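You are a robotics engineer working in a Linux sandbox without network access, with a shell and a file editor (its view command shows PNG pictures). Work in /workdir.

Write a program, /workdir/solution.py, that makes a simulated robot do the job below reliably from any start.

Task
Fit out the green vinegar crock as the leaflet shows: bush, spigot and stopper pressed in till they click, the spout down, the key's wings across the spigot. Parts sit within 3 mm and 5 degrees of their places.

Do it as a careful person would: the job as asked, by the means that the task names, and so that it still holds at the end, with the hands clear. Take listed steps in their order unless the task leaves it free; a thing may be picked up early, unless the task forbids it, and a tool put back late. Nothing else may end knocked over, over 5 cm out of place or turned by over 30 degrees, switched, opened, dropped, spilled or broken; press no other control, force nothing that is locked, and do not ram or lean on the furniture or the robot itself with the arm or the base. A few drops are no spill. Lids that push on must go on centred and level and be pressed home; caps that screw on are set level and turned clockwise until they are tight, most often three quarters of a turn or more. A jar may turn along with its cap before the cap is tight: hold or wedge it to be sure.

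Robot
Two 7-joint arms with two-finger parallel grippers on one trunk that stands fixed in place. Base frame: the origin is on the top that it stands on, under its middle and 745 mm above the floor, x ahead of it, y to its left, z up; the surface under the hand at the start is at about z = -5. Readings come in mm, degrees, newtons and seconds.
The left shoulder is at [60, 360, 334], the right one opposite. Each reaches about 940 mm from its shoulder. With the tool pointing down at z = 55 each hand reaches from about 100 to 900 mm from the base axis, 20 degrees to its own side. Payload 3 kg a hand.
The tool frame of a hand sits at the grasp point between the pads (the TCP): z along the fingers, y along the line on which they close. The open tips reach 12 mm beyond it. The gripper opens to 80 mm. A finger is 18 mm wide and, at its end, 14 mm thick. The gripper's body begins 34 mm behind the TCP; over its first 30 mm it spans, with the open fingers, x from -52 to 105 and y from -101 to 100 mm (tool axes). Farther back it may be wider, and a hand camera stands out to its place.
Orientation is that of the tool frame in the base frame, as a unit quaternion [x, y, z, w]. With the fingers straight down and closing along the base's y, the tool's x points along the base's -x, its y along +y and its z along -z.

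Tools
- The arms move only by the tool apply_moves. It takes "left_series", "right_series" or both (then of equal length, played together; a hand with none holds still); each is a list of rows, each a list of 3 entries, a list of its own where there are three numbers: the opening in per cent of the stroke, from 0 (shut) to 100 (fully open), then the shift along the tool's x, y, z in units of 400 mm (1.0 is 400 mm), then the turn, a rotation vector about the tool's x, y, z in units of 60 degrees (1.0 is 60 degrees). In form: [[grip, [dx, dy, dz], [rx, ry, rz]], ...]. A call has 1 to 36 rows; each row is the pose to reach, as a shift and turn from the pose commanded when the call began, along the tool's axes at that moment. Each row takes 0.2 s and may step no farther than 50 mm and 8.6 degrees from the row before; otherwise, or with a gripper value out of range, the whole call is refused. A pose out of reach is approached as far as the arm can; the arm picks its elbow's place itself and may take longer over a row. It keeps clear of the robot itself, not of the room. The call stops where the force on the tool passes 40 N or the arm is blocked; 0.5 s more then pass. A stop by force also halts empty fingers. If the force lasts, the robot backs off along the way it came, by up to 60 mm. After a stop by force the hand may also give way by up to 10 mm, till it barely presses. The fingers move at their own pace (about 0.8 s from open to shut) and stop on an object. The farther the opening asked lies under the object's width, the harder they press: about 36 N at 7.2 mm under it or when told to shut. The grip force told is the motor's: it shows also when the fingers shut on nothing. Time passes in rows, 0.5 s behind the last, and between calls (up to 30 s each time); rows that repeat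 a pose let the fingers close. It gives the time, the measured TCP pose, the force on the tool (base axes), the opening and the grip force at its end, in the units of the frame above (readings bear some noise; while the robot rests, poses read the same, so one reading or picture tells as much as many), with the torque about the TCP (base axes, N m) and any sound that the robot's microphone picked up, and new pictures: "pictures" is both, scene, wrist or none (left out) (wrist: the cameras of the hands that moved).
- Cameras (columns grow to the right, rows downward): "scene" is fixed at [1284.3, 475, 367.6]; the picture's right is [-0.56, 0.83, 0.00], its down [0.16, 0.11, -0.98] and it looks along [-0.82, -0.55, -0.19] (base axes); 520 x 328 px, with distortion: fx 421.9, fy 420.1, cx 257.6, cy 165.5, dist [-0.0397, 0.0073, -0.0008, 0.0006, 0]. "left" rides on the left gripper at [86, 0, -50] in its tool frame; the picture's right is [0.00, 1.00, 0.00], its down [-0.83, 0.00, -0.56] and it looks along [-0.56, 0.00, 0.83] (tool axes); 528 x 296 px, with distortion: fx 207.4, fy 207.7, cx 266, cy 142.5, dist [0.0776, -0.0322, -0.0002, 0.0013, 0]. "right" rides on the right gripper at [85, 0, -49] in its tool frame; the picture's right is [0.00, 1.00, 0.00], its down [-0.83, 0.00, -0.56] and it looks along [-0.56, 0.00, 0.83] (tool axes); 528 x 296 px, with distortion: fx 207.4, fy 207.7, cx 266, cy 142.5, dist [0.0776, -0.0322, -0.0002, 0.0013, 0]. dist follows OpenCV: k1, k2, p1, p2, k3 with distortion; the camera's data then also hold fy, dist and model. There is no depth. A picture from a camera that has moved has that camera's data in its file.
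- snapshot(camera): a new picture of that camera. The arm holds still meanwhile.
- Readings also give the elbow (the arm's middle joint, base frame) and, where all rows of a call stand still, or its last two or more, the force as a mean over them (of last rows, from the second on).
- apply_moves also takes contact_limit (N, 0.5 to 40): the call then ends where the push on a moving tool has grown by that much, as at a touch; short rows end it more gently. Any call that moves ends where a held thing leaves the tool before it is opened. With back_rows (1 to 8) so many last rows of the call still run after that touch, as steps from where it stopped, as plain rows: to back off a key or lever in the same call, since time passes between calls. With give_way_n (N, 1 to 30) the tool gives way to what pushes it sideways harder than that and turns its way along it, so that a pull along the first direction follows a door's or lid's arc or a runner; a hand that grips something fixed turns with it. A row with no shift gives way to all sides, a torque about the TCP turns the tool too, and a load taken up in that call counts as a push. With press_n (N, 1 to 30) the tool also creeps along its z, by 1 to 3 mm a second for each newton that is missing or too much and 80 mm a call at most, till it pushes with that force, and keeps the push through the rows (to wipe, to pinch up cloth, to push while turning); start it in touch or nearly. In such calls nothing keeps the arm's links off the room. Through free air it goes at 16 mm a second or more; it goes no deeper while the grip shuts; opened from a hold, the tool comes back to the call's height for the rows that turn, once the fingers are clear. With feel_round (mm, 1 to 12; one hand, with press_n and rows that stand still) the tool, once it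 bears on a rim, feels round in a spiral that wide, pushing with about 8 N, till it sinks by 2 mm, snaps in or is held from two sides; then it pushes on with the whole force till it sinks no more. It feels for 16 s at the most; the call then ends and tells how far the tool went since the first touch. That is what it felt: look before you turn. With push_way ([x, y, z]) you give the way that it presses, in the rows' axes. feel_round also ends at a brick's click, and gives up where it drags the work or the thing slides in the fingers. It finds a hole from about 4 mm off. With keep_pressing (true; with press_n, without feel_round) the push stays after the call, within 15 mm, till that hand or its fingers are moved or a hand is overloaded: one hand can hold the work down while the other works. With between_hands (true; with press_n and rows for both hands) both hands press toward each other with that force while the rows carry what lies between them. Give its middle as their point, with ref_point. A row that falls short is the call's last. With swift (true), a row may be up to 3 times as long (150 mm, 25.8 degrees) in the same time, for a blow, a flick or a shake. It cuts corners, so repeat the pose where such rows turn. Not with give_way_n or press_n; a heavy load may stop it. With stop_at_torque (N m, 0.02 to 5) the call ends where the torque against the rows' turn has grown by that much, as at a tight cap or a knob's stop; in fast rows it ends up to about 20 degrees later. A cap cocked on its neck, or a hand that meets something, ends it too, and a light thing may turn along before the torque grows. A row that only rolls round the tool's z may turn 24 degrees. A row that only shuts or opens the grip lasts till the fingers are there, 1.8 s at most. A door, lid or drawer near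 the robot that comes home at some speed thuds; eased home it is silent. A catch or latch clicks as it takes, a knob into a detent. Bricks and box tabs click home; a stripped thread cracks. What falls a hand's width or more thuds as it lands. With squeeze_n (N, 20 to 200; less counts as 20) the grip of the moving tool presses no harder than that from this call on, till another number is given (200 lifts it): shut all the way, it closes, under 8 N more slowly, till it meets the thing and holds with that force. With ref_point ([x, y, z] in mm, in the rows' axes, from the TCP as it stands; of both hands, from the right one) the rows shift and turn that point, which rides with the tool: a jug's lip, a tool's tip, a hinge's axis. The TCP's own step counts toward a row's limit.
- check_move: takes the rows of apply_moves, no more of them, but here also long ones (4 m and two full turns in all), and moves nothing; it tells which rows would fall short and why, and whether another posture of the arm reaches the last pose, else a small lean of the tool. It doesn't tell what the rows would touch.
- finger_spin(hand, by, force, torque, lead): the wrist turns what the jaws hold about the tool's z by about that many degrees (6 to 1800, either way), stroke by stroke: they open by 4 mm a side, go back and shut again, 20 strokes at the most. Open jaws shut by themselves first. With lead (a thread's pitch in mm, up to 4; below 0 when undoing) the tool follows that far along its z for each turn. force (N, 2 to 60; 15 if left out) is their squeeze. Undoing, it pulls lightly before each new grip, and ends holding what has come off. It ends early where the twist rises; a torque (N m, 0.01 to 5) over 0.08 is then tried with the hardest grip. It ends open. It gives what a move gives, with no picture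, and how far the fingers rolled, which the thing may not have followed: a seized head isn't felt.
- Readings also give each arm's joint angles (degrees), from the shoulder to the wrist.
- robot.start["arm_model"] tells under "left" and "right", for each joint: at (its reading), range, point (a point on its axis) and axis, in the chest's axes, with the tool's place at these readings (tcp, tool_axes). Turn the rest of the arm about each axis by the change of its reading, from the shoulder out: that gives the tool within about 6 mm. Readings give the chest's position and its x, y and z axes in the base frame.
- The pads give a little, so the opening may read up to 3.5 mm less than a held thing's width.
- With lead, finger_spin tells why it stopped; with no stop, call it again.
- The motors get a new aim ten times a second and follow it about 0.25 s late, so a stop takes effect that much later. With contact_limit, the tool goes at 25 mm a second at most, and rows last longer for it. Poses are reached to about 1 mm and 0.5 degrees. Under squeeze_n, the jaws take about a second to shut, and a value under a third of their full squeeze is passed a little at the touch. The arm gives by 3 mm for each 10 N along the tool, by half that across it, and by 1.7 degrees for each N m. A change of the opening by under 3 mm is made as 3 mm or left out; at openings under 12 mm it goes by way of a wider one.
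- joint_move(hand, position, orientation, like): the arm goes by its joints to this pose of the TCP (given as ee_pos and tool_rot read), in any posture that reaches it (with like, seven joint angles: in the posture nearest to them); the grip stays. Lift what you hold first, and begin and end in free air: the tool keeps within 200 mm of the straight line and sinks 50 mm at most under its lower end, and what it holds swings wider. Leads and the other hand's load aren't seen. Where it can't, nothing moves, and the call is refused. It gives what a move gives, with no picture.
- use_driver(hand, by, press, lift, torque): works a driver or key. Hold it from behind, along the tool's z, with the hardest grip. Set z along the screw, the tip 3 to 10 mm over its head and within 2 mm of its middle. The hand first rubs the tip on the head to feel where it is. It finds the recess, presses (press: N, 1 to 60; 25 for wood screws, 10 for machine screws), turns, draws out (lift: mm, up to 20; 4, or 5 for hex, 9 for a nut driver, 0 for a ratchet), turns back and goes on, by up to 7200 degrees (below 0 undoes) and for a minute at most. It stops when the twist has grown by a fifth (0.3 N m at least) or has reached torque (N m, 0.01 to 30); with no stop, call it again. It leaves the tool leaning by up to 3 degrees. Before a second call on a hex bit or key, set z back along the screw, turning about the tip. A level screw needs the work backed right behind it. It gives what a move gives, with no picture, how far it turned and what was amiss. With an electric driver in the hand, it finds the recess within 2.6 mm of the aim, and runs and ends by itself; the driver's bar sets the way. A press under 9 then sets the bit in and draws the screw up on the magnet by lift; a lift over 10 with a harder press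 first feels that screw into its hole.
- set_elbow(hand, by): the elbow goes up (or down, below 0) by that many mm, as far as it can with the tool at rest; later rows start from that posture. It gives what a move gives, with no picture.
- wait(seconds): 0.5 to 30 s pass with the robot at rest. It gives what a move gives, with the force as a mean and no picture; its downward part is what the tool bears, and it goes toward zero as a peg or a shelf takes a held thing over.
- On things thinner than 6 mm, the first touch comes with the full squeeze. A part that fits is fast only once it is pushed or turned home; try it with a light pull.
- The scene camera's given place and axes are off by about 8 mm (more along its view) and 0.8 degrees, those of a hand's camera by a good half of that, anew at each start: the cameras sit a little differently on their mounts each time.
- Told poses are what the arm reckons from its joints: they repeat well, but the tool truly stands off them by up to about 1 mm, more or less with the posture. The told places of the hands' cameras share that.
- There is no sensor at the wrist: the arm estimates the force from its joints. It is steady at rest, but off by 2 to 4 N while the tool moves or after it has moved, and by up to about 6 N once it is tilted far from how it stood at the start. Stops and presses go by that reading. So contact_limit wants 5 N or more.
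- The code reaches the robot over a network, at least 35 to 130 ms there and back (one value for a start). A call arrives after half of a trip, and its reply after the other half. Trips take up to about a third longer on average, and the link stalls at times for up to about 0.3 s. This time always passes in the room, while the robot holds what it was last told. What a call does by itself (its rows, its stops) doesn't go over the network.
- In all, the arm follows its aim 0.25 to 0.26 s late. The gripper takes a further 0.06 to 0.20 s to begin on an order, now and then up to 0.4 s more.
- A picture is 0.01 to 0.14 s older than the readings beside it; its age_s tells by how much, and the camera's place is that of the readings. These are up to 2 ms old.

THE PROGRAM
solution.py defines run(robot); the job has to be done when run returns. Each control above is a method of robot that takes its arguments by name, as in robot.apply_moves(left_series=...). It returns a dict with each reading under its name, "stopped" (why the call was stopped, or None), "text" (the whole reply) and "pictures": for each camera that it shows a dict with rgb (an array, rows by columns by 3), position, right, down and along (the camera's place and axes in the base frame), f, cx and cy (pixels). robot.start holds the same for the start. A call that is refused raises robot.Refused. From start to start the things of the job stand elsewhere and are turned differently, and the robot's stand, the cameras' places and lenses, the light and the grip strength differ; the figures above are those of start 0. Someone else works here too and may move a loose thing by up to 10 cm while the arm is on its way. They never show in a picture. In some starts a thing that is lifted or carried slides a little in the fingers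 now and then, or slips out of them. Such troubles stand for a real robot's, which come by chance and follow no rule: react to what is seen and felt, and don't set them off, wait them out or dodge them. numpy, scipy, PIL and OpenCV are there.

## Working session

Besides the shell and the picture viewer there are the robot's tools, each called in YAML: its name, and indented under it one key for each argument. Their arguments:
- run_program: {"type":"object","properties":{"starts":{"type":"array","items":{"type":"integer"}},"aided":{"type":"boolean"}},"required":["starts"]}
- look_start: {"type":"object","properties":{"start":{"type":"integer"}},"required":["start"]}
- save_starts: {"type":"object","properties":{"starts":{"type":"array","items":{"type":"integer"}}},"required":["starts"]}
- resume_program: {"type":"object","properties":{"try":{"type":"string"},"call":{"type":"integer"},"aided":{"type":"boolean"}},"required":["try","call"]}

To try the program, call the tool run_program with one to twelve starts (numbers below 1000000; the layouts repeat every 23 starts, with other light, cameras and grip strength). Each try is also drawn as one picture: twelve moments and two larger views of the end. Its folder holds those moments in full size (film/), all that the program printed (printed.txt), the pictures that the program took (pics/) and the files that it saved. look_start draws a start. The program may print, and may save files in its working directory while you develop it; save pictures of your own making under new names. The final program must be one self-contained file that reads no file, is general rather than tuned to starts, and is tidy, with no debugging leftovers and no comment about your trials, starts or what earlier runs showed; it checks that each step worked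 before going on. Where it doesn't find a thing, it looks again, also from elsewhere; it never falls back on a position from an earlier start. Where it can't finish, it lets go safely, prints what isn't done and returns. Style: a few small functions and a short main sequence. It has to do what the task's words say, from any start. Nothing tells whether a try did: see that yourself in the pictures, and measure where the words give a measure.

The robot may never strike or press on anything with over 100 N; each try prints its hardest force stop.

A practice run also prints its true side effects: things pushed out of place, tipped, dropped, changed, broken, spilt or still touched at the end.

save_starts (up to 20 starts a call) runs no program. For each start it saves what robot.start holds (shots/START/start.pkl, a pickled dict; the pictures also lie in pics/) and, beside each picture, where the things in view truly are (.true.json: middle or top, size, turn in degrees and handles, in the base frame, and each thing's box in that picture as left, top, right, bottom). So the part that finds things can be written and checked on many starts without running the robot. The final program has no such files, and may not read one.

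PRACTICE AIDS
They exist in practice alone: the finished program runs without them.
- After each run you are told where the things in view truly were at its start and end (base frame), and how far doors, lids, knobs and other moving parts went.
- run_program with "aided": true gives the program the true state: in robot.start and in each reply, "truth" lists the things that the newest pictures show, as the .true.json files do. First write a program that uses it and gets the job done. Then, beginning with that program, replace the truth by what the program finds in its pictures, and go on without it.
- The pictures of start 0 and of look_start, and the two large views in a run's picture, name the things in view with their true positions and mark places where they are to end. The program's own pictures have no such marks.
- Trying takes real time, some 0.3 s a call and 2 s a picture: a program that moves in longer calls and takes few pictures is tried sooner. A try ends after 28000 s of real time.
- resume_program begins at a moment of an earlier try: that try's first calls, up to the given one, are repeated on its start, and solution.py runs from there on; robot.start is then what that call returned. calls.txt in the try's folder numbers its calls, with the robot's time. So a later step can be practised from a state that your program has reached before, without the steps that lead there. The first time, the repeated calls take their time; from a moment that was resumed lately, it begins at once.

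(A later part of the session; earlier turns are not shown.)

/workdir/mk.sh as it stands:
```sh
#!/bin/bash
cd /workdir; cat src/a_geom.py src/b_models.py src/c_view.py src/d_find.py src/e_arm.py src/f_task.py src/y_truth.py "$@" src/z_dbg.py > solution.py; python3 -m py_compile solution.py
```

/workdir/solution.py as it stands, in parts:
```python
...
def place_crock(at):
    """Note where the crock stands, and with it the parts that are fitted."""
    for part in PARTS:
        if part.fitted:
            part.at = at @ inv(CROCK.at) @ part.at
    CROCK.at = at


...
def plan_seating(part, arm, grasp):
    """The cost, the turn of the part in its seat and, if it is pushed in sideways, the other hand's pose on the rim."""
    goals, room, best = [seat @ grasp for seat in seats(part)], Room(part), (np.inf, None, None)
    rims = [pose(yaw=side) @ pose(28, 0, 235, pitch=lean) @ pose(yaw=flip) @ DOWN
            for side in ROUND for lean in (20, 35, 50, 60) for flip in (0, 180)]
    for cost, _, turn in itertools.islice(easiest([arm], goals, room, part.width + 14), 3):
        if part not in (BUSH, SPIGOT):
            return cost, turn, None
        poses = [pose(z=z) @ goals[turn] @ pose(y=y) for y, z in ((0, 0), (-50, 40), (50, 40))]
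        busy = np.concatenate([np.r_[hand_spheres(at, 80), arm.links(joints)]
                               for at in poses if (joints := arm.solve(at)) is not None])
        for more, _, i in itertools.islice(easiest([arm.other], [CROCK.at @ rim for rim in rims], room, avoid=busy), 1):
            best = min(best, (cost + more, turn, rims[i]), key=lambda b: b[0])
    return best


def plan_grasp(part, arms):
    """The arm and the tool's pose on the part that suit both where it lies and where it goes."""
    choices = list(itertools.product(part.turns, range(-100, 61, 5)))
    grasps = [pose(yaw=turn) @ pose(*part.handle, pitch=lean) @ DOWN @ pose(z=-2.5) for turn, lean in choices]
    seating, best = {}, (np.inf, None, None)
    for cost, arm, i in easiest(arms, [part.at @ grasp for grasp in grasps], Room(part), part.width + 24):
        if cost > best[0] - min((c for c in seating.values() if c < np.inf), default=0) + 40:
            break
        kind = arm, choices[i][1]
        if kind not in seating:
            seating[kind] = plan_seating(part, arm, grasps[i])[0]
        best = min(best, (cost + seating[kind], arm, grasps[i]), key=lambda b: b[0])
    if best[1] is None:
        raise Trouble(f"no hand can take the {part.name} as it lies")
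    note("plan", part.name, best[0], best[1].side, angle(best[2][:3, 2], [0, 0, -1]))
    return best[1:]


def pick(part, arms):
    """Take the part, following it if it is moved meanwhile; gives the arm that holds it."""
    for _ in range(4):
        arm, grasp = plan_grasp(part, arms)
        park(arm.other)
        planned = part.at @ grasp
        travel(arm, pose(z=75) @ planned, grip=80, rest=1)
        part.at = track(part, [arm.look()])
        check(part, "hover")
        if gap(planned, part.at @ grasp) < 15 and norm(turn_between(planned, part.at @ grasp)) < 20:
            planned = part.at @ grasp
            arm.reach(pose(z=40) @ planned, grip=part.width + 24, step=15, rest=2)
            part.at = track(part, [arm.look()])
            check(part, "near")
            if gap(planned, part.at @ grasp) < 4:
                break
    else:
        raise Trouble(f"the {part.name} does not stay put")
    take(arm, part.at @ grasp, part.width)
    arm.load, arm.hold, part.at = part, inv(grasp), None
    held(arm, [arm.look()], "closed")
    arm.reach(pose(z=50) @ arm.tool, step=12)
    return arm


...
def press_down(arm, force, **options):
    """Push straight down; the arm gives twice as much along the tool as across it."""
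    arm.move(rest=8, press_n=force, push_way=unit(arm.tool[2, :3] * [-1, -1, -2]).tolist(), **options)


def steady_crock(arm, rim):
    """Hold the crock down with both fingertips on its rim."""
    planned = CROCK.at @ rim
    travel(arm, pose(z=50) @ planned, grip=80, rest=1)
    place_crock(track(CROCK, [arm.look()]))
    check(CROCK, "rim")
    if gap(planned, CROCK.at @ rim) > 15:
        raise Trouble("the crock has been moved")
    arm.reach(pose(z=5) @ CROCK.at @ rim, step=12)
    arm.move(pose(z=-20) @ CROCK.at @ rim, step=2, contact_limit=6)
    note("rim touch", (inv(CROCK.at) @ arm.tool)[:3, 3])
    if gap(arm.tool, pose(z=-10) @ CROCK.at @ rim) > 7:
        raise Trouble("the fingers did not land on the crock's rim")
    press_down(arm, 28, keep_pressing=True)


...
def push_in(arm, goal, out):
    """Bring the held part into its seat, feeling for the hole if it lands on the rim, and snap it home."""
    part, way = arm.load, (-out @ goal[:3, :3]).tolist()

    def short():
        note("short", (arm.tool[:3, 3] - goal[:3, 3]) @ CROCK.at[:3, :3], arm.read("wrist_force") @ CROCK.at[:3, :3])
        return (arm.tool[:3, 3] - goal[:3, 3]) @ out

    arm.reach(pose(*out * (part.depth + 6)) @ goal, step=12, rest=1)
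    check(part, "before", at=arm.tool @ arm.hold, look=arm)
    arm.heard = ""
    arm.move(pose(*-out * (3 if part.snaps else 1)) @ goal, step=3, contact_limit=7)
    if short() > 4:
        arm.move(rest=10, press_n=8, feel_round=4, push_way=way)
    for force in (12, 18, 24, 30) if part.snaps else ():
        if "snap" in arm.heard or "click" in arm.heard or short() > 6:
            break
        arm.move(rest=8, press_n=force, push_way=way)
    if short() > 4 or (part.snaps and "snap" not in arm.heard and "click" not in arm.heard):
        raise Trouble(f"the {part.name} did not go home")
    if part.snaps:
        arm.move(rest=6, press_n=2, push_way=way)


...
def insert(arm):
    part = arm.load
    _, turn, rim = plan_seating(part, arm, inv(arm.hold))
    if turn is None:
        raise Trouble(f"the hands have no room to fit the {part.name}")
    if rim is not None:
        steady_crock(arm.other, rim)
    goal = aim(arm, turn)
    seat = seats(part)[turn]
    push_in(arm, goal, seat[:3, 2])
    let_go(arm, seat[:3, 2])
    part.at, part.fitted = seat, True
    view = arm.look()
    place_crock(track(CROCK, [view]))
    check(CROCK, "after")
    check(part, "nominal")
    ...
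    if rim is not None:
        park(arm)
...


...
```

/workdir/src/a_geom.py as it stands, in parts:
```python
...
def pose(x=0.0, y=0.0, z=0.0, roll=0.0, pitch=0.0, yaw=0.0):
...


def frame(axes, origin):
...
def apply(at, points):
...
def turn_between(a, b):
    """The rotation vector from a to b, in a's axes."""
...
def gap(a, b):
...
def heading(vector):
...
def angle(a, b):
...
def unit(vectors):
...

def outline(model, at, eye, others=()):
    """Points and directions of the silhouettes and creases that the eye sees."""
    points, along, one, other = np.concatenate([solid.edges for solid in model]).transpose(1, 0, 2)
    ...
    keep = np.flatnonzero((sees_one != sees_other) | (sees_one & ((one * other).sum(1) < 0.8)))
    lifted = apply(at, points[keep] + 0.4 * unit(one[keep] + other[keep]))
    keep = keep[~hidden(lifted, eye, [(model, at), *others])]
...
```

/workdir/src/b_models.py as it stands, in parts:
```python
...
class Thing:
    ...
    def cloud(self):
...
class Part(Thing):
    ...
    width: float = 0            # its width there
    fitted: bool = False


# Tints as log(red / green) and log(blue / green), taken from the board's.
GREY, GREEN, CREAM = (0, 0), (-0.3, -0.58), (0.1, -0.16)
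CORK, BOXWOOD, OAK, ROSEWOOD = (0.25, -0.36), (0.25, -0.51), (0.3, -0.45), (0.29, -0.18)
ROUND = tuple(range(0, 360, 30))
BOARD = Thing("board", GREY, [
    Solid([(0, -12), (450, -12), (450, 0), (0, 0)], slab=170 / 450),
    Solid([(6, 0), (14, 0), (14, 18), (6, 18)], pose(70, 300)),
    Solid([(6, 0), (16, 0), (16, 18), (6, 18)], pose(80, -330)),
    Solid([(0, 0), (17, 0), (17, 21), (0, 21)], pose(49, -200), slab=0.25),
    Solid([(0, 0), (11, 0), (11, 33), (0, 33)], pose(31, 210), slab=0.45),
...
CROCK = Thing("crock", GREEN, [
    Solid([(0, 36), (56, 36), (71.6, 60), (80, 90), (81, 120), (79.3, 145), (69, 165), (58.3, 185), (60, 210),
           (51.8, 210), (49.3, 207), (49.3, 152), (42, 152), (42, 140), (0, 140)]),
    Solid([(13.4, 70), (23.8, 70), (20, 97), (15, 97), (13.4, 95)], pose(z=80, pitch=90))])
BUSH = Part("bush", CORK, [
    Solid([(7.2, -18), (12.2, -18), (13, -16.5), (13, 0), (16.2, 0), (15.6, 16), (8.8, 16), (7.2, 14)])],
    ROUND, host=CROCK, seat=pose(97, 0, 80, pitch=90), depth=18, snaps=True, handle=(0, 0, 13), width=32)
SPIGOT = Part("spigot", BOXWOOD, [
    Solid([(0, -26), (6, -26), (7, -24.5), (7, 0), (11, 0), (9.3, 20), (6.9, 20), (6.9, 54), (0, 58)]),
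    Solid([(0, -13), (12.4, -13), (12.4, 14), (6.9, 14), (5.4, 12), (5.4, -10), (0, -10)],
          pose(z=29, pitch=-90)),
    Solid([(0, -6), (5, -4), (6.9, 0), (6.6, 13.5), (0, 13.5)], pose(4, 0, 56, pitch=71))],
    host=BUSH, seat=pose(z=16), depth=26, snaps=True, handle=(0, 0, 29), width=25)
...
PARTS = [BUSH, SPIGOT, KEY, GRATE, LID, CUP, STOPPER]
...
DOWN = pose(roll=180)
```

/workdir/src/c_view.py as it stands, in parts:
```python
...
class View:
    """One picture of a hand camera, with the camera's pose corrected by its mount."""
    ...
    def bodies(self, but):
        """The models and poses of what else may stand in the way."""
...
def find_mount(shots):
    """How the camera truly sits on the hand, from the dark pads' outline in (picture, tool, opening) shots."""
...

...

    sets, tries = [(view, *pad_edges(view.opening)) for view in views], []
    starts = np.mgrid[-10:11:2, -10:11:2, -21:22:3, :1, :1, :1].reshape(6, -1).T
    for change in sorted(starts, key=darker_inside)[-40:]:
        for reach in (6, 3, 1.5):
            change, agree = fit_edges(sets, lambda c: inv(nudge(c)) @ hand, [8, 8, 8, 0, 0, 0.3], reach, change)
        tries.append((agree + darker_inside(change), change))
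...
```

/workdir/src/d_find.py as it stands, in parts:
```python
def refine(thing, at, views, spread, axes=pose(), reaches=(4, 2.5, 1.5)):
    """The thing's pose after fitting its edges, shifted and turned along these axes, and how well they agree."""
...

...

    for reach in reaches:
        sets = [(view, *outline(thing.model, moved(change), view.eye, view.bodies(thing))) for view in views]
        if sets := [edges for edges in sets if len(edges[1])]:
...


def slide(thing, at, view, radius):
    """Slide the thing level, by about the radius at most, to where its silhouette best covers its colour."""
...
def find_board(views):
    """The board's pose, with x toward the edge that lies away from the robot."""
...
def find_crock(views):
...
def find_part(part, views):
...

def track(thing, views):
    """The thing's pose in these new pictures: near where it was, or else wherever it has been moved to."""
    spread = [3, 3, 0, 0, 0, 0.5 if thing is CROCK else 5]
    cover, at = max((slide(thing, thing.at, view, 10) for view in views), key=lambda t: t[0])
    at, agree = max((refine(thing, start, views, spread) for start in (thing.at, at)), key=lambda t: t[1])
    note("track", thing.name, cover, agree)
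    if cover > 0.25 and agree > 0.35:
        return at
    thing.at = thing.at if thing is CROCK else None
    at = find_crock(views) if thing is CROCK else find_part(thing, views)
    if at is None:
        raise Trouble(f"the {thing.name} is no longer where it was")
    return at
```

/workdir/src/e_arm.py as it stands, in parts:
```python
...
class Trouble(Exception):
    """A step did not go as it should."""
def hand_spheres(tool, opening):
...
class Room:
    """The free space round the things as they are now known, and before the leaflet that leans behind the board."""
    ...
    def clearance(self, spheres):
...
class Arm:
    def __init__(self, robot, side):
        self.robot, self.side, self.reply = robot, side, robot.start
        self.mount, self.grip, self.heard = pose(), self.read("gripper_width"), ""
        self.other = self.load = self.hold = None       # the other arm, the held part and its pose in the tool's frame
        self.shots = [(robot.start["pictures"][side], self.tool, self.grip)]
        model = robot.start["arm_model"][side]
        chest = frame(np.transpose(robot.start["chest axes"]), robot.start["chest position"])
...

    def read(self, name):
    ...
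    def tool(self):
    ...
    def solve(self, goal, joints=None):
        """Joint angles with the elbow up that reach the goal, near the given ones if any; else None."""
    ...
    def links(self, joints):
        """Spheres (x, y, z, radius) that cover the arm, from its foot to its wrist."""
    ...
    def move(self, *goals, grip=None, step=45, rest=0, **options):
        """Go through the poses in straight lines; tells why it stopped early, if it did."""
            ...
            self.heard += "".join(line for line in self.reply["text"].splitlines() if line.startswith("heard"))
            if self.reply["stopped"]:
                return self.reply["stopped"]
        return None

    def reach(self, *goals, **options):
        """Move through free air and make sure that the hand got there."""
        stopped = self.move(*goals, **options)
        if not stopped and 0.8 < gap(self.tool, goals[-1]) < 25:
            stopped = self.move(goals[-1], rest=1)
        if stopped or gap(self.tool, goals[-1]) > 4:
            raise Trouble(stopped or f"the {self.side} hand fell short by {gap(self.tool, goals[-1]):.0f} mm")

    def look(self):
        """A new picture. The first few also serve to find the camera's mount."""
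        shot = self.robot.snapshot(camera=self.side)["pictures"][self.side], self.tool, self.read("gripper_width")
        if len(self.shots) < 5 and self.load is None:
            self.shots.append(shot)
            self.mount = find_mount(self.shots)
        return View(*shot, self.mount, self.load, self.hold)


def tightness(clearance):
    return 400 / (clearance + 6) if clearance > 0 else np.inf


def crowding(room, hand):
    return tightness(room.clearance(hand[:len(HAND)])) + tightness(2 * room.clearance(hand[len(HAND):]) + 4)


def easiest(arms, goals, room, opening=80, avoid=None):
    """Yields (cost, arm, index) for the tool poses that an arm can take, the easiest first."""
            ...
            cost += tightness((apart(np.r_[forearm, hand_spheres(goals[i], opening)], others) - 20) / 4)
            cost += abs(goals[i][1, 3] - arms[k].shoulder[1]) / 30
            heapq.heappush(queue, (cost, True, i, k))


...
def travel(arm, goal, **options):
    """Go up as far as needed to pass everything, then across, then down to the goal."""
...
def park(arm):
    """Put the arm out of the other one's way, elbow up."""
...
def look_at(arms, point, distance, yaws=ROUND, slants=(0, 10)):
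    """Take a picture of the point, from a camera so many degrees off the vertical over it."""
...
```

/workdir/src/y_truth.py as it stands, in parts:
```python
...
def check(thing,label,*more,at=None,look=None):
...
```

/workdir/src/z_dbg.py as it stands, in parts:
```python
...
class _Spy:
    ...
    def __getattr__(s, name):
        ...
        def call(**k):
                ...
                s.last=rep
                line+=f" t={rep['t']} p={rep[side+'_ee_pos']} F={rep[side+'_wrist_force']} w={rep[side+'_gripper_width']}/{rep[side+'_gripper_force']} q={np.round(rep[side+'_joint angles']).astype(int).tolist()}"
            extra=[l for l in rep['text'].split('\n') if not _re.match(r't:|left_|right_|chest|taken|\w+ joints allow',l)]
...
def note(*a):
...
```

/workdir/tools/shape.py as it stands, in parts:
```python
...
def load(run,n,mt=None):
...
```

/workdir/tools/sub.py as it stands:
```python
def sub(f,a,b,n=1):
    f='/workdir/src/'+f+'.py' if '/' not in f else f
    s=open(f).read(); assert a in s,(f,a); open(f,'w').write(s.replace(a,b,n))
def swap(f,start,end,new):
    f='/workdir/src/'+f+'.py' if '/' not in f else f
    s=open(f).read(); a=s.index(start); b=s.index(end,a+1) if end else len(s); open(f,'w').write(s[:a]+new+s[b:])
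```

View /workdir/v/a.png

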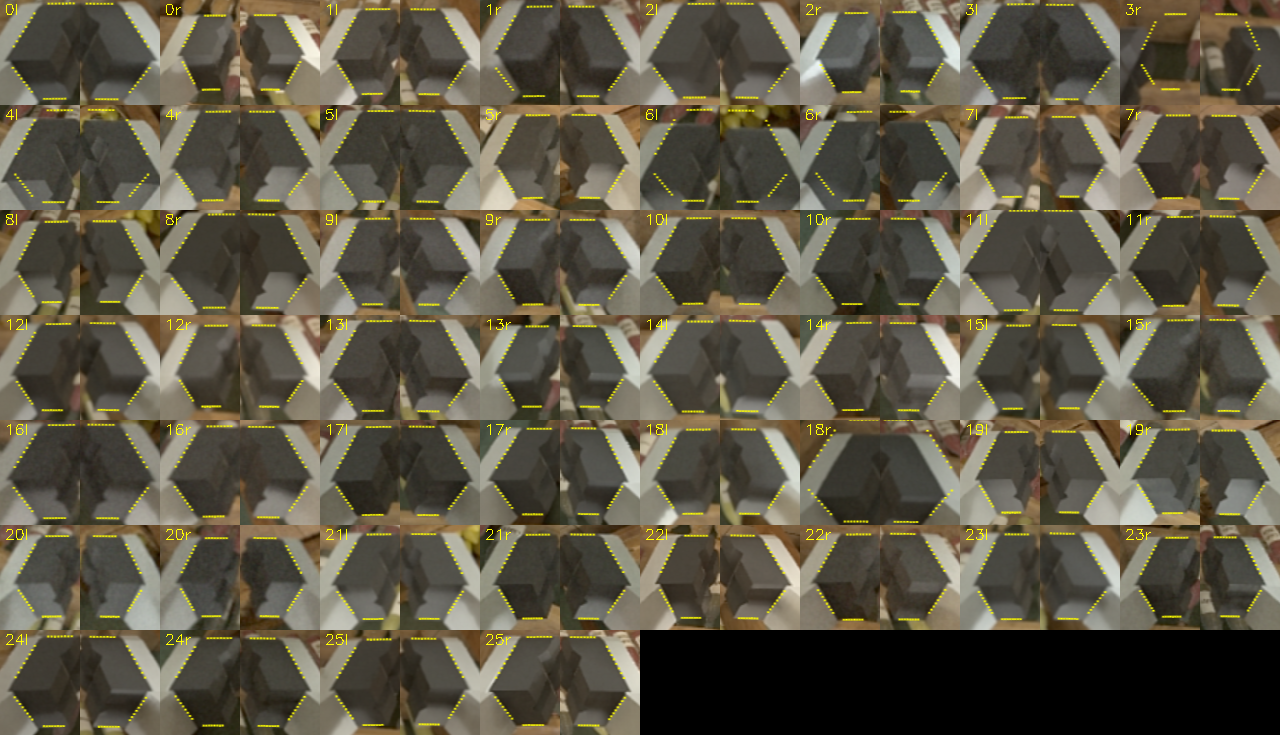

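```bash
cd /workdir && python3 - <<'E'
import sys; sys.path.insert(0,'tools')
from sub import *
swap('c_view','    starts = np.mgrid[-10','            change, agree = fit','''    for change in np.mgrid[-8:9:4, -8:9:4, -15:16:6, :1, :1, :1].reshape(6, -1).T:
        for reach in (8, 4, 2, 1.5):
''')
sub('d_find','def refine(thing, at, views, spread, axes=pose(), reaches=(4, 2.5, 1.5)):','def refine(thing, at, views, spread, axes=pose(), reaches=(4, 2.5, 1.5), focus=(0, 0, 0, np.inf)):')
sub('d_find','view.eye, view.bodies(thing)))','view.eye, view.bodies(thing), focus))')
sub('a_geom','def outline(model, at, eye, others=()):','def outline(model, at, eye, others=(), focus=(0, 0, 0, np.inf)):')
sub('a_geom','that the eye sees."""','that the eye sees, within the sphere `focus`."""')
sub('a_geom','''    lifted = apply(at''','''    keep = keep[norm(points[keep] - focus[:3], axis=1) < focus[3]]
    lifted = apply(at''')
swap('d_find','def track',None,'''def track(thing, views):
    """The thing's pose in these new pictures: near where it was, or else wherever it has been moved to."""
    spread = [3, 3, 0, 0, 0, 0 if thing is CROCK else 5]
    cover, at = max((slide(thing, thing.at, view, 10) for view in views), key=lambda t: t[0])
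    at, agree = max((refine(thing, start, views, spread) for start in (thing.at, at)), key=lambda t: t[1])
    note("track", thing.name, cover, agree)
    if cover > 0.25 and agree > (0.15 if thing is CROCK else 0.4):
        return at
    if thing is not CROCK:
        thing.at = None
        if (at := find_part(thing, views)) is not None:
            return at
    raise Trouble(f"the {thing.name} is no longer where it was")


''')
sub('e_arm','''        self.shots = [(robot.start["pictures"][side], self.tool, self.grip)]
''','')
sub('e_arm','''            if self.reply["stopped"]:
                return self.reply["stopped"]
''','''            if self.reply["stopped"] or "out of reach" in self.reply["text"]:
                return self.reply["stopped"] or f"the {self.side} hand fell short"
''')
swap('e_arm','    def reach(','def tightness','''    def reach(self, *goals, **options):
        """Move through free air and make sure that the hand got there."""
        stopped = self.move(*goals, **options)
        if not stopped and 0.8 < gap(self.tool, goals[-1]) < 25:
            stopped = self.move(goals[-1], rest=1)
        if self.reply["stopped"] or gap(self.tool, goals[-1]) > 4:
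            self.missed.append(goals[-1])
            raise Trouble(stopped or f"the {self.side} hand fell short")

    def shot(self):
        return self.robot.snapshot(camera=self.side)["pictures"][self.side], self.tool, self.read("gripper_width")

    def look(self):
        return View(*self.shot(), self.mount, self.load, self.hold)

    def calibrate(self):
        """Find the camera's mount from pictures of the fingers at several openings."""
        shots = []
        for grip in (16, 48, 80):
            self.move(grip=grip, rest=3)
            shots.append(self.shot())
        self.mount = find_mount(shots)


''')
sub('e_arm','''self.mount, self.grip, self.heard = pose(), self.read("gripper_width"), ""''','''self.mount, self.grip, self.heard, self.missed = None, self.read("gripper_width"), "", []''')
sub('e_arm','''            cost += abs(goals[i][1, 3] - arms[k].shoulder[1]) / 30
''','''            cost += abs(goals[i][1, 3] - arms[k].shoulder[1]) / 30
            cost += sum(60 for at in arms[k].missed if gap(at, goals[i]) < 120 and norm(turn_between(at, goals[i])) < 18)
''')
sub('b_models','''    fitted: bool = False
''','''    fitted: bool = False

    @cached_property
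    def mouth(self):
        """A sphere round the opening that takes it, in the host's frame."""
        tip = self.cloud[self.cloud[:, 2] < self.cloud[:, 2].min() + 2]
        return np.r_[apply(self.seat, [0, 0, tip[:, 2].min() + self.depth]), tip[:, 0].max() + 22]
''')
E
cat > src/f_task.py <<'E'
# ---------------------------------------------------------------- the job

def survey(arms):
    """Find the board, the crock and the loose parts, first from high up and then from closer by."""
    loose, views = [part for part in PARTS if not part.fitted and part not in [arm.load for arm in arms]], []
    for arm in arms:
        arm.reach(pose(420, arm.shoulder[1] * 0.55, 460, yaw=180) @ pose(pitch=-28) @ DOWN, rest=1)
        if arm.mount is None:
            arm.calibrate()
        views.append(arm.look())
    if BOARD.at is None:
        BOARD.at = find_board(views)
    place_crock(find_crock(views))
    views = [look_at(arms, apply(BOARD.at, [0, 280, 0]), 360)]
    front = heading(CROCK.at[:3, 0]) + np.array([-30, 0, 30])
    view = look_at(arms, apply(CROCK.at, [30, 0, 180]), 200, yaws=front, slants=(30, 40))
    at, agree = refine(CROCK, track(CROCK, [view]), [view], [5, 5, 5, 0, 0, 5])
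    place_crock(at)
    BOARD.at[2, 3] = at[2, 3]
    check(CROCK, "close", agree)
    views += [view, look_at(arms, apply(BOARD.at, [0, -280, 0]), 360)]
    for part in loose:
        part.at = None
    for part in sorted(loose, key=lambda part: -np.ptp(part.cloud, axis=0).prod()):
        part.at = find_part(part, views)
        check(part, "survey")


def place_crock(at):
    """Note where the crock stands, and with it the parts that are fitted."""
    for part in PARTS:
        if part.fitted:
            part.at = at @ inv(CROCK.at) @ part.at
    CROCK.at = at


def seats(part):
    return [part.host.at @ part.seat @ pose(yaw=turn) for turn in part.turns]


def plan_seating(part, arm, grasp, room):
    """The cost, the turn of the part in its seat and, if it is pushed in sideways, the other hand's pose on the rim."""
    goals, best = [seat @ grasp for seat in seats(part)], (np.inf, None, None)
    rims = [pose(yaw=side) @ pose(28, 0, 235, pitch=lean) @ pose(yaw=flip) @ DOWN
            for side in ROUND for lean in (20, 35, 50, 60) for flip in (0, 180)]
    for cost, _, turn in itertools.islice(easiest([arm], goals, room, part.width + 14), 3):
        if part not in (BUSH, SPIGOT):
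            return cost, turn, None
        poses = [pose(z=z) @ goals[turn] @ pose(y=y) for y, z in ((0, 0), (-50, 40), (50, 40))]
        busy = np.concatenate([np.r_[hand_spheres(at, 80), arm.links(joints)]
                               for at in poses if (joints := arm.solve(at)) is not None])
        for more, _, i in itertools.islice(easiest([arm.other], [CROCK.at @ rim for rim in rims], room, avoid=busy), 1):
            best = min(best, (cost + more, turn, rims[i]), key=lambda b: b[0])
    return best


def plan_grasp(part, arms, room, to_seat=True):
    """The cost, the arm and the tool's pose on the part that suit both where it lies and where it goes."""
    choices = list(itertools.product(part.turns, range(-100, 61, 5)))
    grasps = [pose(yaw=turn) @ pose(*part.handle, pitch=lean) @ DOWN @ pose(z=-2.5) for turn, lean in choices]
    seating, best = {}, (np.inf, None, None)
    for cost, arm, i in easiest(arms, [part.at @ grasp for grasp in grasps], room, part.width + 24):
        if cost > best[0] - min((c for c in seating.values() if c < np.inf), default=0) + 40 * to_seat:
            break
        kind = arm, choices[i][1]
        if kind not in seating:
            seating[kind] = plan_seating(part, arm, grasps[i], room)[0] if to_seat else 0
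        best = min(best, (cost + seating[kind], arm, grasps[i]), key=lambda b: b[0])
    return best


def pick(part, arms, to_seat=True):
    """Take the part, following it if it is moved meanwhile; gives the arm that holds it."""
    for _ in range(4):
        cost, arm, grasp = plan_grasp(part, arms, Room(part), to_seat)
        if arm is None:
            raise Trouble(f"no hand can take the {part.name} as it lies")
        note("plan", part.name, cost, arm.side, angle(grasp[:3, 2], [0, 0, -1]))
        park(arm.other)
        planned = part.at @ grasp
        travel(arm, pose(z=75) @ planned, grip=80, rest=1)
        part.at = track(part, [arm.look()])
        check(part, "hover")
        if gap(planned, part.at @ grasp) < 15 and norm(turn_between(planned, part.at @ grasp)) < 20:
            planned = part.at @ grasp
            arm.reach(pose(z=40) @ planned, grip=part.width + 24, step=15, rest=2)
            part.at = track(part, [arm.look()])
            check(part, "near")
            if gap(planned, part.at @ grasp) < 4:
                break
    else:
        raise Trouble(f"the {part.name} does not stay put")
    if arm.move(pose(z=25) @ part.at @ grasp, part.at @ grasp, step=3, contact_limit=8):
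        arm.missed.append(part.at @ grasp)
        raise Trouble(f"the hand met something on its way down to the {part.name}")
    arm.move(grip=0, rest=5, squeeze_n=60)
    if abs(arm.read("gripper_width") - part.width) > 4:
        raise Trouble(f"the hand did not get a proper grip on the {part.name}")
    arm.load, arm.hold, part.at = part, inv(grasp), None
    held(arm, [arm.look()], "closed")
    arm.reach(pose(z=50) @ arm.tool, step=12)
    return arm


def held(arm, views, label):
    part = arm.load
    for view in views:
        view = View(view.lens, view.tool, view.opening, arm.mount)
        at, agree = refine(part, view.tool @ arm.hold, [view], [2, 0.3, 2, 0.3, 3, 1], view.tool)
        seen = inv(view.tool) @ at
        note("held", label, seen[:3, 3] - arm.hold[:3, 3], arm.hold[:3, :3] @ turn_between(arm.hold, seen), agree)
    check(part, "in hand", at=arm.tool @ arm.hold)


def put_down(arm):
    """Stand the held part on the board, where there is the most room."""
    part, room = arm.load, Room(BOARD)
    spots = apply(BOARD.at, [(x, side * y, 0) for x in range(-120, 121, 30) for y in range(160, 401, 30)
                             for side in (1, -1) if x < 0 or y > 390])
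    spots = sorted(spots, key=lambda spot: room.tree.query(spot + (0, 0, 30))[0])[-25:]
    places = [pose(*spot, yaw=yaw) @ pose(z=-part.cloud[:, 2].min()) for spot in spots for yaw in ROUND]
    for _, _, i in easiest([arm], [place @ inv(arm.hold) for place in places], Room()):
        goal = places[i] @ inv(arm.hold)
        travel(arm, pose(z=15) @ goal)
        arm.move(pose(z=-3) @ goal, step=1.5, contact_limit=5)
        press_down(arm, 1)
        let_go(arm)
        part.at = places[i]
        return
    raise Trouble(f"there is no room to put the {part.name} down")


def press_down(arm, force, **options):
    """Push straight down; the arm gives twice as much along the tool as across it."""
    arm.move(rest=8, press_n=force, push_way=unit(arm.tool[2, :3] * [-1, -1, -2]).tolist(), **options)


def steady_crock(arm, rim):
    """Hold the crock down with both fingertips on its rim."""
    goal = CROCK.at @ rim
    travel(arm, pose(z=50) @ goal, grip=80, rest=1)
    at = track(CROCK, [arm.look()])
    check(CROCK, "rim", at=at)
    if gap(at, CROCK.at) > 8:
        raise Trouble("the crock has been moved")
    arm.reach(pose(z=5) @ goal, step=12)
    arm.move(pose(z=-20) @ goal, step=2, contact_limit=6)
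    note("rim touch", (inv(CROCK.at) @ arm.tool)[:3, 3])
    if gap(arm.tool, pose(z=-10) @ goal) > 7:
        raise Trouble("the fingers did not land on the crock's rim")
    press_down(arm, 28, keep_pressing=True)


def aim(arm, turn):
    """Look at the seat and at the held part from two sides; gives the seat's pose."""
    part, host, room, views = arm.load, arm.load.host, Room(), []
    near = pose(z=35) @ seats(part)[turn] @ pose(z=part.depth + 10) @ inv(arm.hold)
    travel(arm, near)
    for side in (1, -1):
        poses = [near @ pose(y=side * y) for y in (50, 35, 20)]
        arm.move(next((at for at in poses if room.clearance(hand_spheres(at, part.width)) > 10), near), step=25, rest=1)
        views.append(arm.look())
    arm.reach(near, step=25)
    held(arm, views, "aim")
    at, agree = refine(host, host.at, views, [3, 3, 0.2, 0, 0, 0], reaches=(6, 4, 2.5, 1.5), focus=part.mouth)
    check(host, "aim", agree, at[:3, 3] - host.at[:3, 3], at=at)
    if agree < 0.15:
        raise Trouble(f"the {host.name} is no longer where it was")
    if host is CROCK:
        place_crock(at)
    host.at = at
    return seats(part)[turn]


def push_in(arm, seat):
    """Bring the held part into its seat, feeling for the hole if it lands on the rim, and snap it home."""
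    part, goal, out = arm.load, seat @ inv(arm.hold), seat[:3, 2]
    way = (-out @ goal[:3, :3]).tolist()

    def short():
        note("short", (arm.tool[:3, 3] - goal[:3, 3]) @ CROCK.at[:3, :3], arm.read("wrist_force") @ CROCK.at[:3, :3])
        return (arm.tool[:3, 3] - goal[:3, 3]) @ out

    arm.reach(pose(*out * (part.depth + 6)) @ goal, step=12, rest=1)
    check(part, "before", at=arm.tool @ arm.hold, look=arm)
    arm.heard = ""
    arm.move(pose(*-out * 5) @ goal, step=2.5, contact_limit=7)
    if short() > 4:
        arm.move(rest=10, press_n=8, feel_round=4, push_way=way)
    for force in (12, 18, 24, 30) if part.snaps else ():
        if "snap" in arm.heard or "click" in arm.heard or short() > 6:
            break
        arm.move(rest=8, press_n=force, push_way=way)
    if short() > 4 or (part.snaps and "snap" not in arm.heard and "click" not in arm.heard):
        raise Trouble(f"the {part.name} did not go home")
    arm.move(rest=6, press_n=2, push_way=way)
    short()


def let_go(arm, out=(0, 0, 0)):
    arm.load = None
    arm.move(grip=arm.read("gripper_width") + 16, rest=4)
    away = pose(*np.multiply(out, 12)) @ arm.tool
    arm.move(away, pose(z=55) @ away, step=12)
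    arm.move(grip=80, rest=2)


def insert(arm):
    part = arm.load
    _, turn, rim = plan_seating(part, arm, inv(arm.hold), Room())
    if turn is None:
        raise Trouble(f"the hands have no room to fit the {part.name}")
    if rim is not None:
        steady_crock(arm.other, rim)
    push_in(arm, aim(arm, turn))
    part.at, part.fitted = seats(part)[0], True
    let_go(arm, part.at[:3, 2])
    view = arm.look()
    check(CROCK, "after")
    check(part, "nominal")
    at, agree = refine(part, part.at, [view], [0.3, 0.3, 3, 0.2, 0.2, 5], part.at)
    note("seated", (inv(part.at) @ at)[:3, 3], turn_between(part.at, at), agree)
    if rim is not None:
        park(arm)
        press_down(arm.other, 1)
        arm.other.move(pose(z=50) @ arm.other.tool, step=12)


def make_room(part, arms):
    """If the part cannot be taken for its seat, set aside the loose part that is in the way."""
    if plan_grasp(part, arms, Room(part))[1] is None:
        loose = [other for other in PARTS if other.at is not None and not other.fitted and other is not part]
        for other in sorted(loose, key=lambda other: gap(other.at, part.at)):
            if plan_grasp(part, arms, Room(part, other))[1] is not None:
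                return put_down(pick(other, arms, to_seat=False))


def run(robot):
    arms = left, right = Arm(robot, "left"), Arm(robot, "right")
    left.other, right.other = right, left
    survey(arms)
    for part in PARTS:
        note("=====", part.name)
        make_room(part, arms)
        insert(pick(part, arms))
    for arm in arms:
        park(arm)


E
./mk.sh
```

```text
(no output)
```

run_program:
  starts: [0]
  aided: true

```text
start 0: the program ran to its end; ended at 174 s after 78 calls; force stops 0; side effects: crock spigot is still touched; picture: runs/013_start0/film.png
truly, at the start (base frame, mm): spigot key middle [576.0, 303.0, 29.0], turned 93.0 degrees; round wooden grate middle [306.0, -332.0, 33.0], turned 91.0 degrees; stoneware lid middle [466.0, 279.0, 27.0], turned -28.0 degrees; filling cup middle [474.0, -417.0, 39.0], turned -120.0 degrees; cork bush middle [518.0, -313.0, 29.0], turned 81.0 degrees; boxwood spigot middle [591.0, 90.0, 35.0], turned 81.0 degrees; knobbed stopper middle [367.0, 80.0, 25.0], turned 140.0 degrees; stoneware crock middle [433.0, -98.0, 112.0], turned 81.0 degrees; leaflet middle [223.0, 199.0, 127.0], turned 78.0 degrees
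truly, at the end (base frame, mm): spigot key middle [576.0, 303.0, 29.0], turned 93.0 degrees; round wooden grate middle [306.0, -332.0, 33.0], turned 91.0 degrees; stoneware lid middle [467.0, 278.0, 27.0], turned -28.0 degrees; filling cup middle [474.0, -417.0, 39.0], turned -120.0 degrees; cork bush middle [520.0, -112.0, 87.0], turned 81.0 degrees; boxwood spigot middle [591.0, 90.0, 86.0], turned 81.0 degrees; knobbed stopper middle [368.0, 79.0, 25.0], turned 140.0 degrees; crock parts board middle [493.0, -107.0, 17.0], turned 81.0 degrees; stoneware crock middle [433.0, -98.0, 112.0], turned 81.0 degrees; brown carton back bottom flap middle [528.0, -37.0, -215.0], turned to 0.0 degrees (shut 90.0, open 0.0); leaflet middle [223.0, 199.0, 127.0], turned 78.0 degrees; brown carton front bottom flap middle [505.0, -185.0, -224.0], turned to 0.0 degrees (shut 90.0, open 0.0); brown carton left bottom flap middle [496.0, -219.0, -217.0], turned to 0.0 degrees (shut 90.0, open 0.0)
truly, parts that move: brown carton left bottom flap turns from 90 (shut) to 0 (open) degrees: 0 at the start, 0 to 0 on the way, 0 at the end; brown carton front bottom flap turns from 90 (shut) to 0 (open) degrees: 0 at the start, 0 to 0 on the way, 0 at the end; brown carton back bottom flap turns from 90 (shut) to 0 (open) degrees: 0 at the start, 0 to 0 on the way, 0 at the end
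Traceback (most recent call last):
  File "solution.py", line 984, in run
    try: _run(_spy)
         ~~~~^^^^^^
  File "solution.py", line 933, in run
    insert(pick(part, arms))
    ~~~~~~^^^^^^^^^^^^^^^^^^
  File "solution.py", line 902, in insert
    steady_crock(arm.other, rim)
    ~~~~~~~~~~~~^^^^^^^^^^^^^^^^
  File "solution.py", line 829, in steady_crock
    travel(arm, pose(z=50) @ goal, grip=80, rest=1)
    ~~~~~~^^^^^^^^^^^^^^^^^^^^^^^^^^^^^^^^^^^^^^^^^
  File "solution.py", line 663, in travel
    raise Trouble(f"the {arm.side} arm finds no free way")
<run_path>.Trouble: the left arm finds no free way
```

```bash
cd /workdir && ./lg 013 | grep -vE 'travel|find |survey|hover'
```

```text
# mount [-0.87 5.28 10.58 0. 0. 0.29] 1.57 0.94
# mount [ -1.99 5.38 -14.21 0. 0. 0.15] 1.55 1.02
# board 0.47
# crock 1.54
# track crock 0.63 0.7
# close crock err [-0.3 0.3 0.6] yaw 0.2 tilt 90 0.73
# ===== bush
# plan bush 213.54 right 45.0
# track bush 0.85 0.84
# track bush 0.82 0.88
# near bush err [ 0.7 -0.7 0.6] yaw 0.1 tilt 90
# held closed [0.52 0.02 0.24] [-0.29 -0.76 0.29] 0.81
# in hand bush err [ 0.9 -0.3 0.6] yaw 1.0 tilt 90
# track crock 0.73 0.57
# rim crock err [-2.7 0.7 0.6] yaw 0.2 tilt 90
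46 left {'contact_limit': 6} t=107.8 p=[403.2, -79.5, 231.6] F=[1.9, 0.5, -0.8] w=80.0/0.0 q=[6, 5, 45, 137, -21, 21, 30] stopped in row 11 (left hand): TOUCH
# rim touch [-24.47 13.51 224. ]
# held aim [0.34 0.04 0.44] [-0.31 -0.09 0.31] 0.79
# held aim [0.2 0.12 0.39] [-0.33 -0.39 0.33] 0.76
# in hand bush err [ 0.3 -0.3 1.1] yaw 1.3 tilt 91
# aim crock err [-0.7 -0.8 0.5] yaw 0.2 tilt 90 0.67 [-0.4 -1.07 -0.07]
# before bush err [ 0.4 -1.2 0.3] yaw 0.2 tilt 90
56 right {'contact_limit': 7} t=120.9 p=[537.5, -115.7, 89.7] F=[0.2, 1.3, -1.9] w=31.2/36.0 q=[-12, 43, 30, 104, 20, 73, 1] stopped in row 12 (right hand): TOUCH
# short [2.26 0.3 0.64] [-0. 1.32 -1.9 ]
# short [2.26 0.3 0.64] [-0. 1.32 -1.9 ]
57 right {'press_n': 12} t=123.0 p=[535.8, -115.7, 89.4] F=[12.9, 2.4, -4.0] w=31.2/35.8 q=[-12, 43, 30, 105, 20, 72, 1] heard: snap
# short [0.58 0.04 0.34] [12.38 4.35 -4. ]
# short [0.55 0.24 0.04] [ 3.08 1.69 -1.1 ]
# after crock err [-0.7 -0.8 0.5] yaw 0.2 tilt 90
# nominal bush err [-0.2 -0.4 0.5] yaw 0.2 tilt 90
# seated [ 0.04 -0.11 0.41] [ 0.01 0.02 -0. ] 0.95
# ===== spigot
# plan spigot 197.7 right 70.0
# track spigot 0.82 0.77
# track spigot 0.78 0.7
# near spigot err [ 1.1 -0.2 1.2] yaw -0.0 tilt 90
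# held closed [ 0.68 -0.09 0.37] [-0.08 0.45 0.13] 0.72
# in hand spigot err [ 0.8 -0.8 1. ] yaw 0.2 tilt 90
```

```bash
cd /workdir && python3 - <<'E'
import sys; sys.path.insert(0,'tools')
from sub import *
sub('f_task','''    near = pose(z=35) @ seats(part)[turn] @ pose(z=part.depth + 10) @ inv(arm.hold)
    travel(arm, near)
''','''    near = arm.tool
''')
sub('f_task','''    if rim is not None:
        steady_crock''','''    travel(arm, pose(z=35) @ seats(part)[turn] @ pose(z=part.depth + 10) @ inv(arm.hold))
    if rim is not None:
        steady_crock''')
sub('f_task','travel(arm, pose(z=50) @ goal, grip=80, rest=1)','travel(arm, pose(z=35) @ goal, grip=80, rest=1)')
E
./mk.sh
```

```text
(no output)
```

run_program:
  starts: [0,3]
  aided: true

```text
start 0: the program ran to its end; ended at 266 s after 125 calls; force stops 1, the hardest at 68 N; side effects: crock key is still touched; picture: runs/014_start0/film.png
truly, at the start (base frame, mm): spigot key middle [576.0, 303.0, 29.0], turned 93.0 degrees; round wooden grate middle [306.0, -332.0, 33.0], turned 91.0 degrees; stoneware lid middle [466.0, 279.0, 27.0], turned -28.0 degrees; filling cup middle [474.0, -417.0, 39.0], turned -120.0 degrees; cork bush middle [518.0, -313.0, 29.0], turned 81.0 degrees; boxwood spigot middle [591.0, 90.0, 35.0], turned 81.0 degrees; knobbed stopper middle [367.0, 80.0, 25.0], turned 140.0 degrees; stoneware crock middle [433.0, -98.0, 112.0], turned 81.0 degrees; leaflet middle [223.0, 199.0, 127.0], turned 78.0 degrees
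truly, at the end (base frame, mm): spigot key middle [563.0, -121.0, 104.0], turned 84.0 degrees; round wooden grate middle [306.0, -332.0, 33.0], turned 91.0 degrees; stoneware lid middle [466.0, 278.0, 27.0], turned -28.0 degrees; filling cup middle [474.0, -417.0, 39.0], turned -120.0 degrees; cork bush middle [519.0, -113.0, 86.0], turned 80.0 degrees; boxwood spigot middle [556.0, -120.0, 83.0], turned 80.0 degrees; knobbed stopper middle [368.0, 79.0, 25.0], turned 140.0 degrees; crock parts board middle [493.0, -107.0, 17.0], turned 81.0 degrees; stoneware crock middle [433.0, -99.0, 112.0], turned 80.0 degrees; brown carton back bottom flap middle [528.0, -37.0, -215.0], turned to 0.0 degrees (shut 90.0, open 0.0); brown carton front bottom flap middle [505.0, -185.0, -224.0], turned to 0.0 degrees (shut 90.0, open 0.0); brown carton left bottom flap middle [496.0, -219.0, -217.0], turned to 0.0 degrees (shut 90.0, open 0.0)
truly, parts that move: brown carton left bottom flap turns from 90 (shut) to 0 (open) degrees: 0 at the start, 0 to 0 on the way, 0 at the end; brown carton front bottom flap turns from 90 (shut) to 0 (open) degrees: 0 at the start, 0 to 0 on the way, 0 at the end; brown carton back bottom flap turns from 90 (shut) to 0 (open) degrees: 0 at the start, 0 to 0 on the way, 0 at the end
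Traceback (most recent call last):
  File "solution.py", line 984, in run
    try: _run(_spy)
         ~~~~^^^^^^
  File "solution.py", line 933, in run
    insert(pick(part, arms))
    ~~~~~~^^^^^^^^^^^^^^^^^^
  File "solution.py", line 903, in insert
    push_in(arm, aim(arm, turn))
    ~~~~~~~^^^^^^^^^^^^^^^^^^^^^
  File "solution.py", line 882, in push_in
    raise Trouble(f"the {part.name} did not go home")
<run_path>.Trouble: the key did not go home

start 3: the program ran to its end; ended at 212 s after 96 calls; force stops 2, the hardest at 44 N; side effects: crock spigot is still touched; picture: runs/014_start3/film.png
truly, at the start (base frame, mm): spigot key middle [631.0, 295.0, 27.0], turned 114.0 degrees; round wooden grate middle [326.0, -362.0, 31.0], turned 0.0 degrees; stoneware lid middle [493.0, 315.0, 25.0], turned -11.0 degrees; filling cup middle [417.0, -389.0, 37.0], turned -79.0 degrees; cork bush middle [561.0, -264.0, 27.0], turned 83.0 degrees; boxwood spigot middle [622.0, 141.0, 34.0], turned 83.0 degrees; knobbed stopper middle [420.0, 180.0, 24.0], turned -144.0 degrees; stoneware crock middle [470.0, -51.0, 110.0], turned 83.0 degrees; leaflet middle [229.0, 221.0, 126.0], turned 77.0 degrees
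truly, at the end (base frame, mm): spigot key middle [631.0, 295.0, 27.0], turned 114.0 degrees; round wooden grate middle [325.0, -362.0, 31.0], turned 0.0 degrees; stoneware lid middle [493.0, 315.0, 25.0], turned -11.0 degrees; filling cup middle [417.0, -389.0, 37.0], turned -79.0 degrees; cork bush middle [501.0, -53.0, 85.0], turned 84.0 degrees; boxwood spigot middle [540.0, -57.0, 83.0], turned 84.0 degrees; knobbed stopper middle [420.0, 180.0, 24.0], turned -144.0 degrees; crock parts board middle [529.0, -59.0, 16.0], turned 83.0 degrees; stoneware crock middle [414.0, -44.0, 110.0], turned 84.0 degrees; brown carton back bottom flap middle [563.0, 13.0, -216.0], turned to 0.0 degrees (shut 90.0, open 0.0); brown carton front bottom flap middle [544.0, -136.0, -225.0], turned to 0.0 degrees (shut 90.0, open 0.0); brown carton left bottom flap middle [535.0, -170.0, -219.0], turned to 0.0 degrees (shut 90.0, open 0.0); brown carton right bottom flap middle [563.0, 48.0, -222.0], turned to -0.0 degrees (shut 90.0, open 0.0); leaflet middle [229.0, 221.0, 126.0], turned 77.0 degrees
truly, parts that move: brown carton left bottom flap turns from 90 (shut) to 0 (open) degrees: 0 at the start, 0 to 0 on the way, 0 at the end; brown carton front bottom flap turns from 90 (shut) to 0 (open) degrees: 0 at the start, 0 to 0 on the way, 0 at the end; brown carton back bottom flap turns from 90 (shut) to 0 (open) degrees: 0 at the start, 0 to 0 on the way, 0 at the end; brown carton right bottom flap turns from 90 (shut) to 0 (open) degrees: -0 at the start, -0 to -0 on the way, -0 at the end
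Traceback (most recent call last):
  File "solution.py", line 984, in run
    try: _run(_spy)
         ~~~~^^^^^^
  File "solution.py", line 933, in run
    insert(pick(part, arms))
    ~~~~~~^^^^^^^^^^^^^^^^^^
  File "solution.py", line 903, in insert
    push_in(arm, aim(arm, turn))
    ~~~~~~~^^^^^^^^^^^^^^^^^^^^^
  File "solution.py", line 882, in push_in
    raise Trouble(f"the {part.name} did not go home")
<run_path>.Trouble: the spigot did not go home
```

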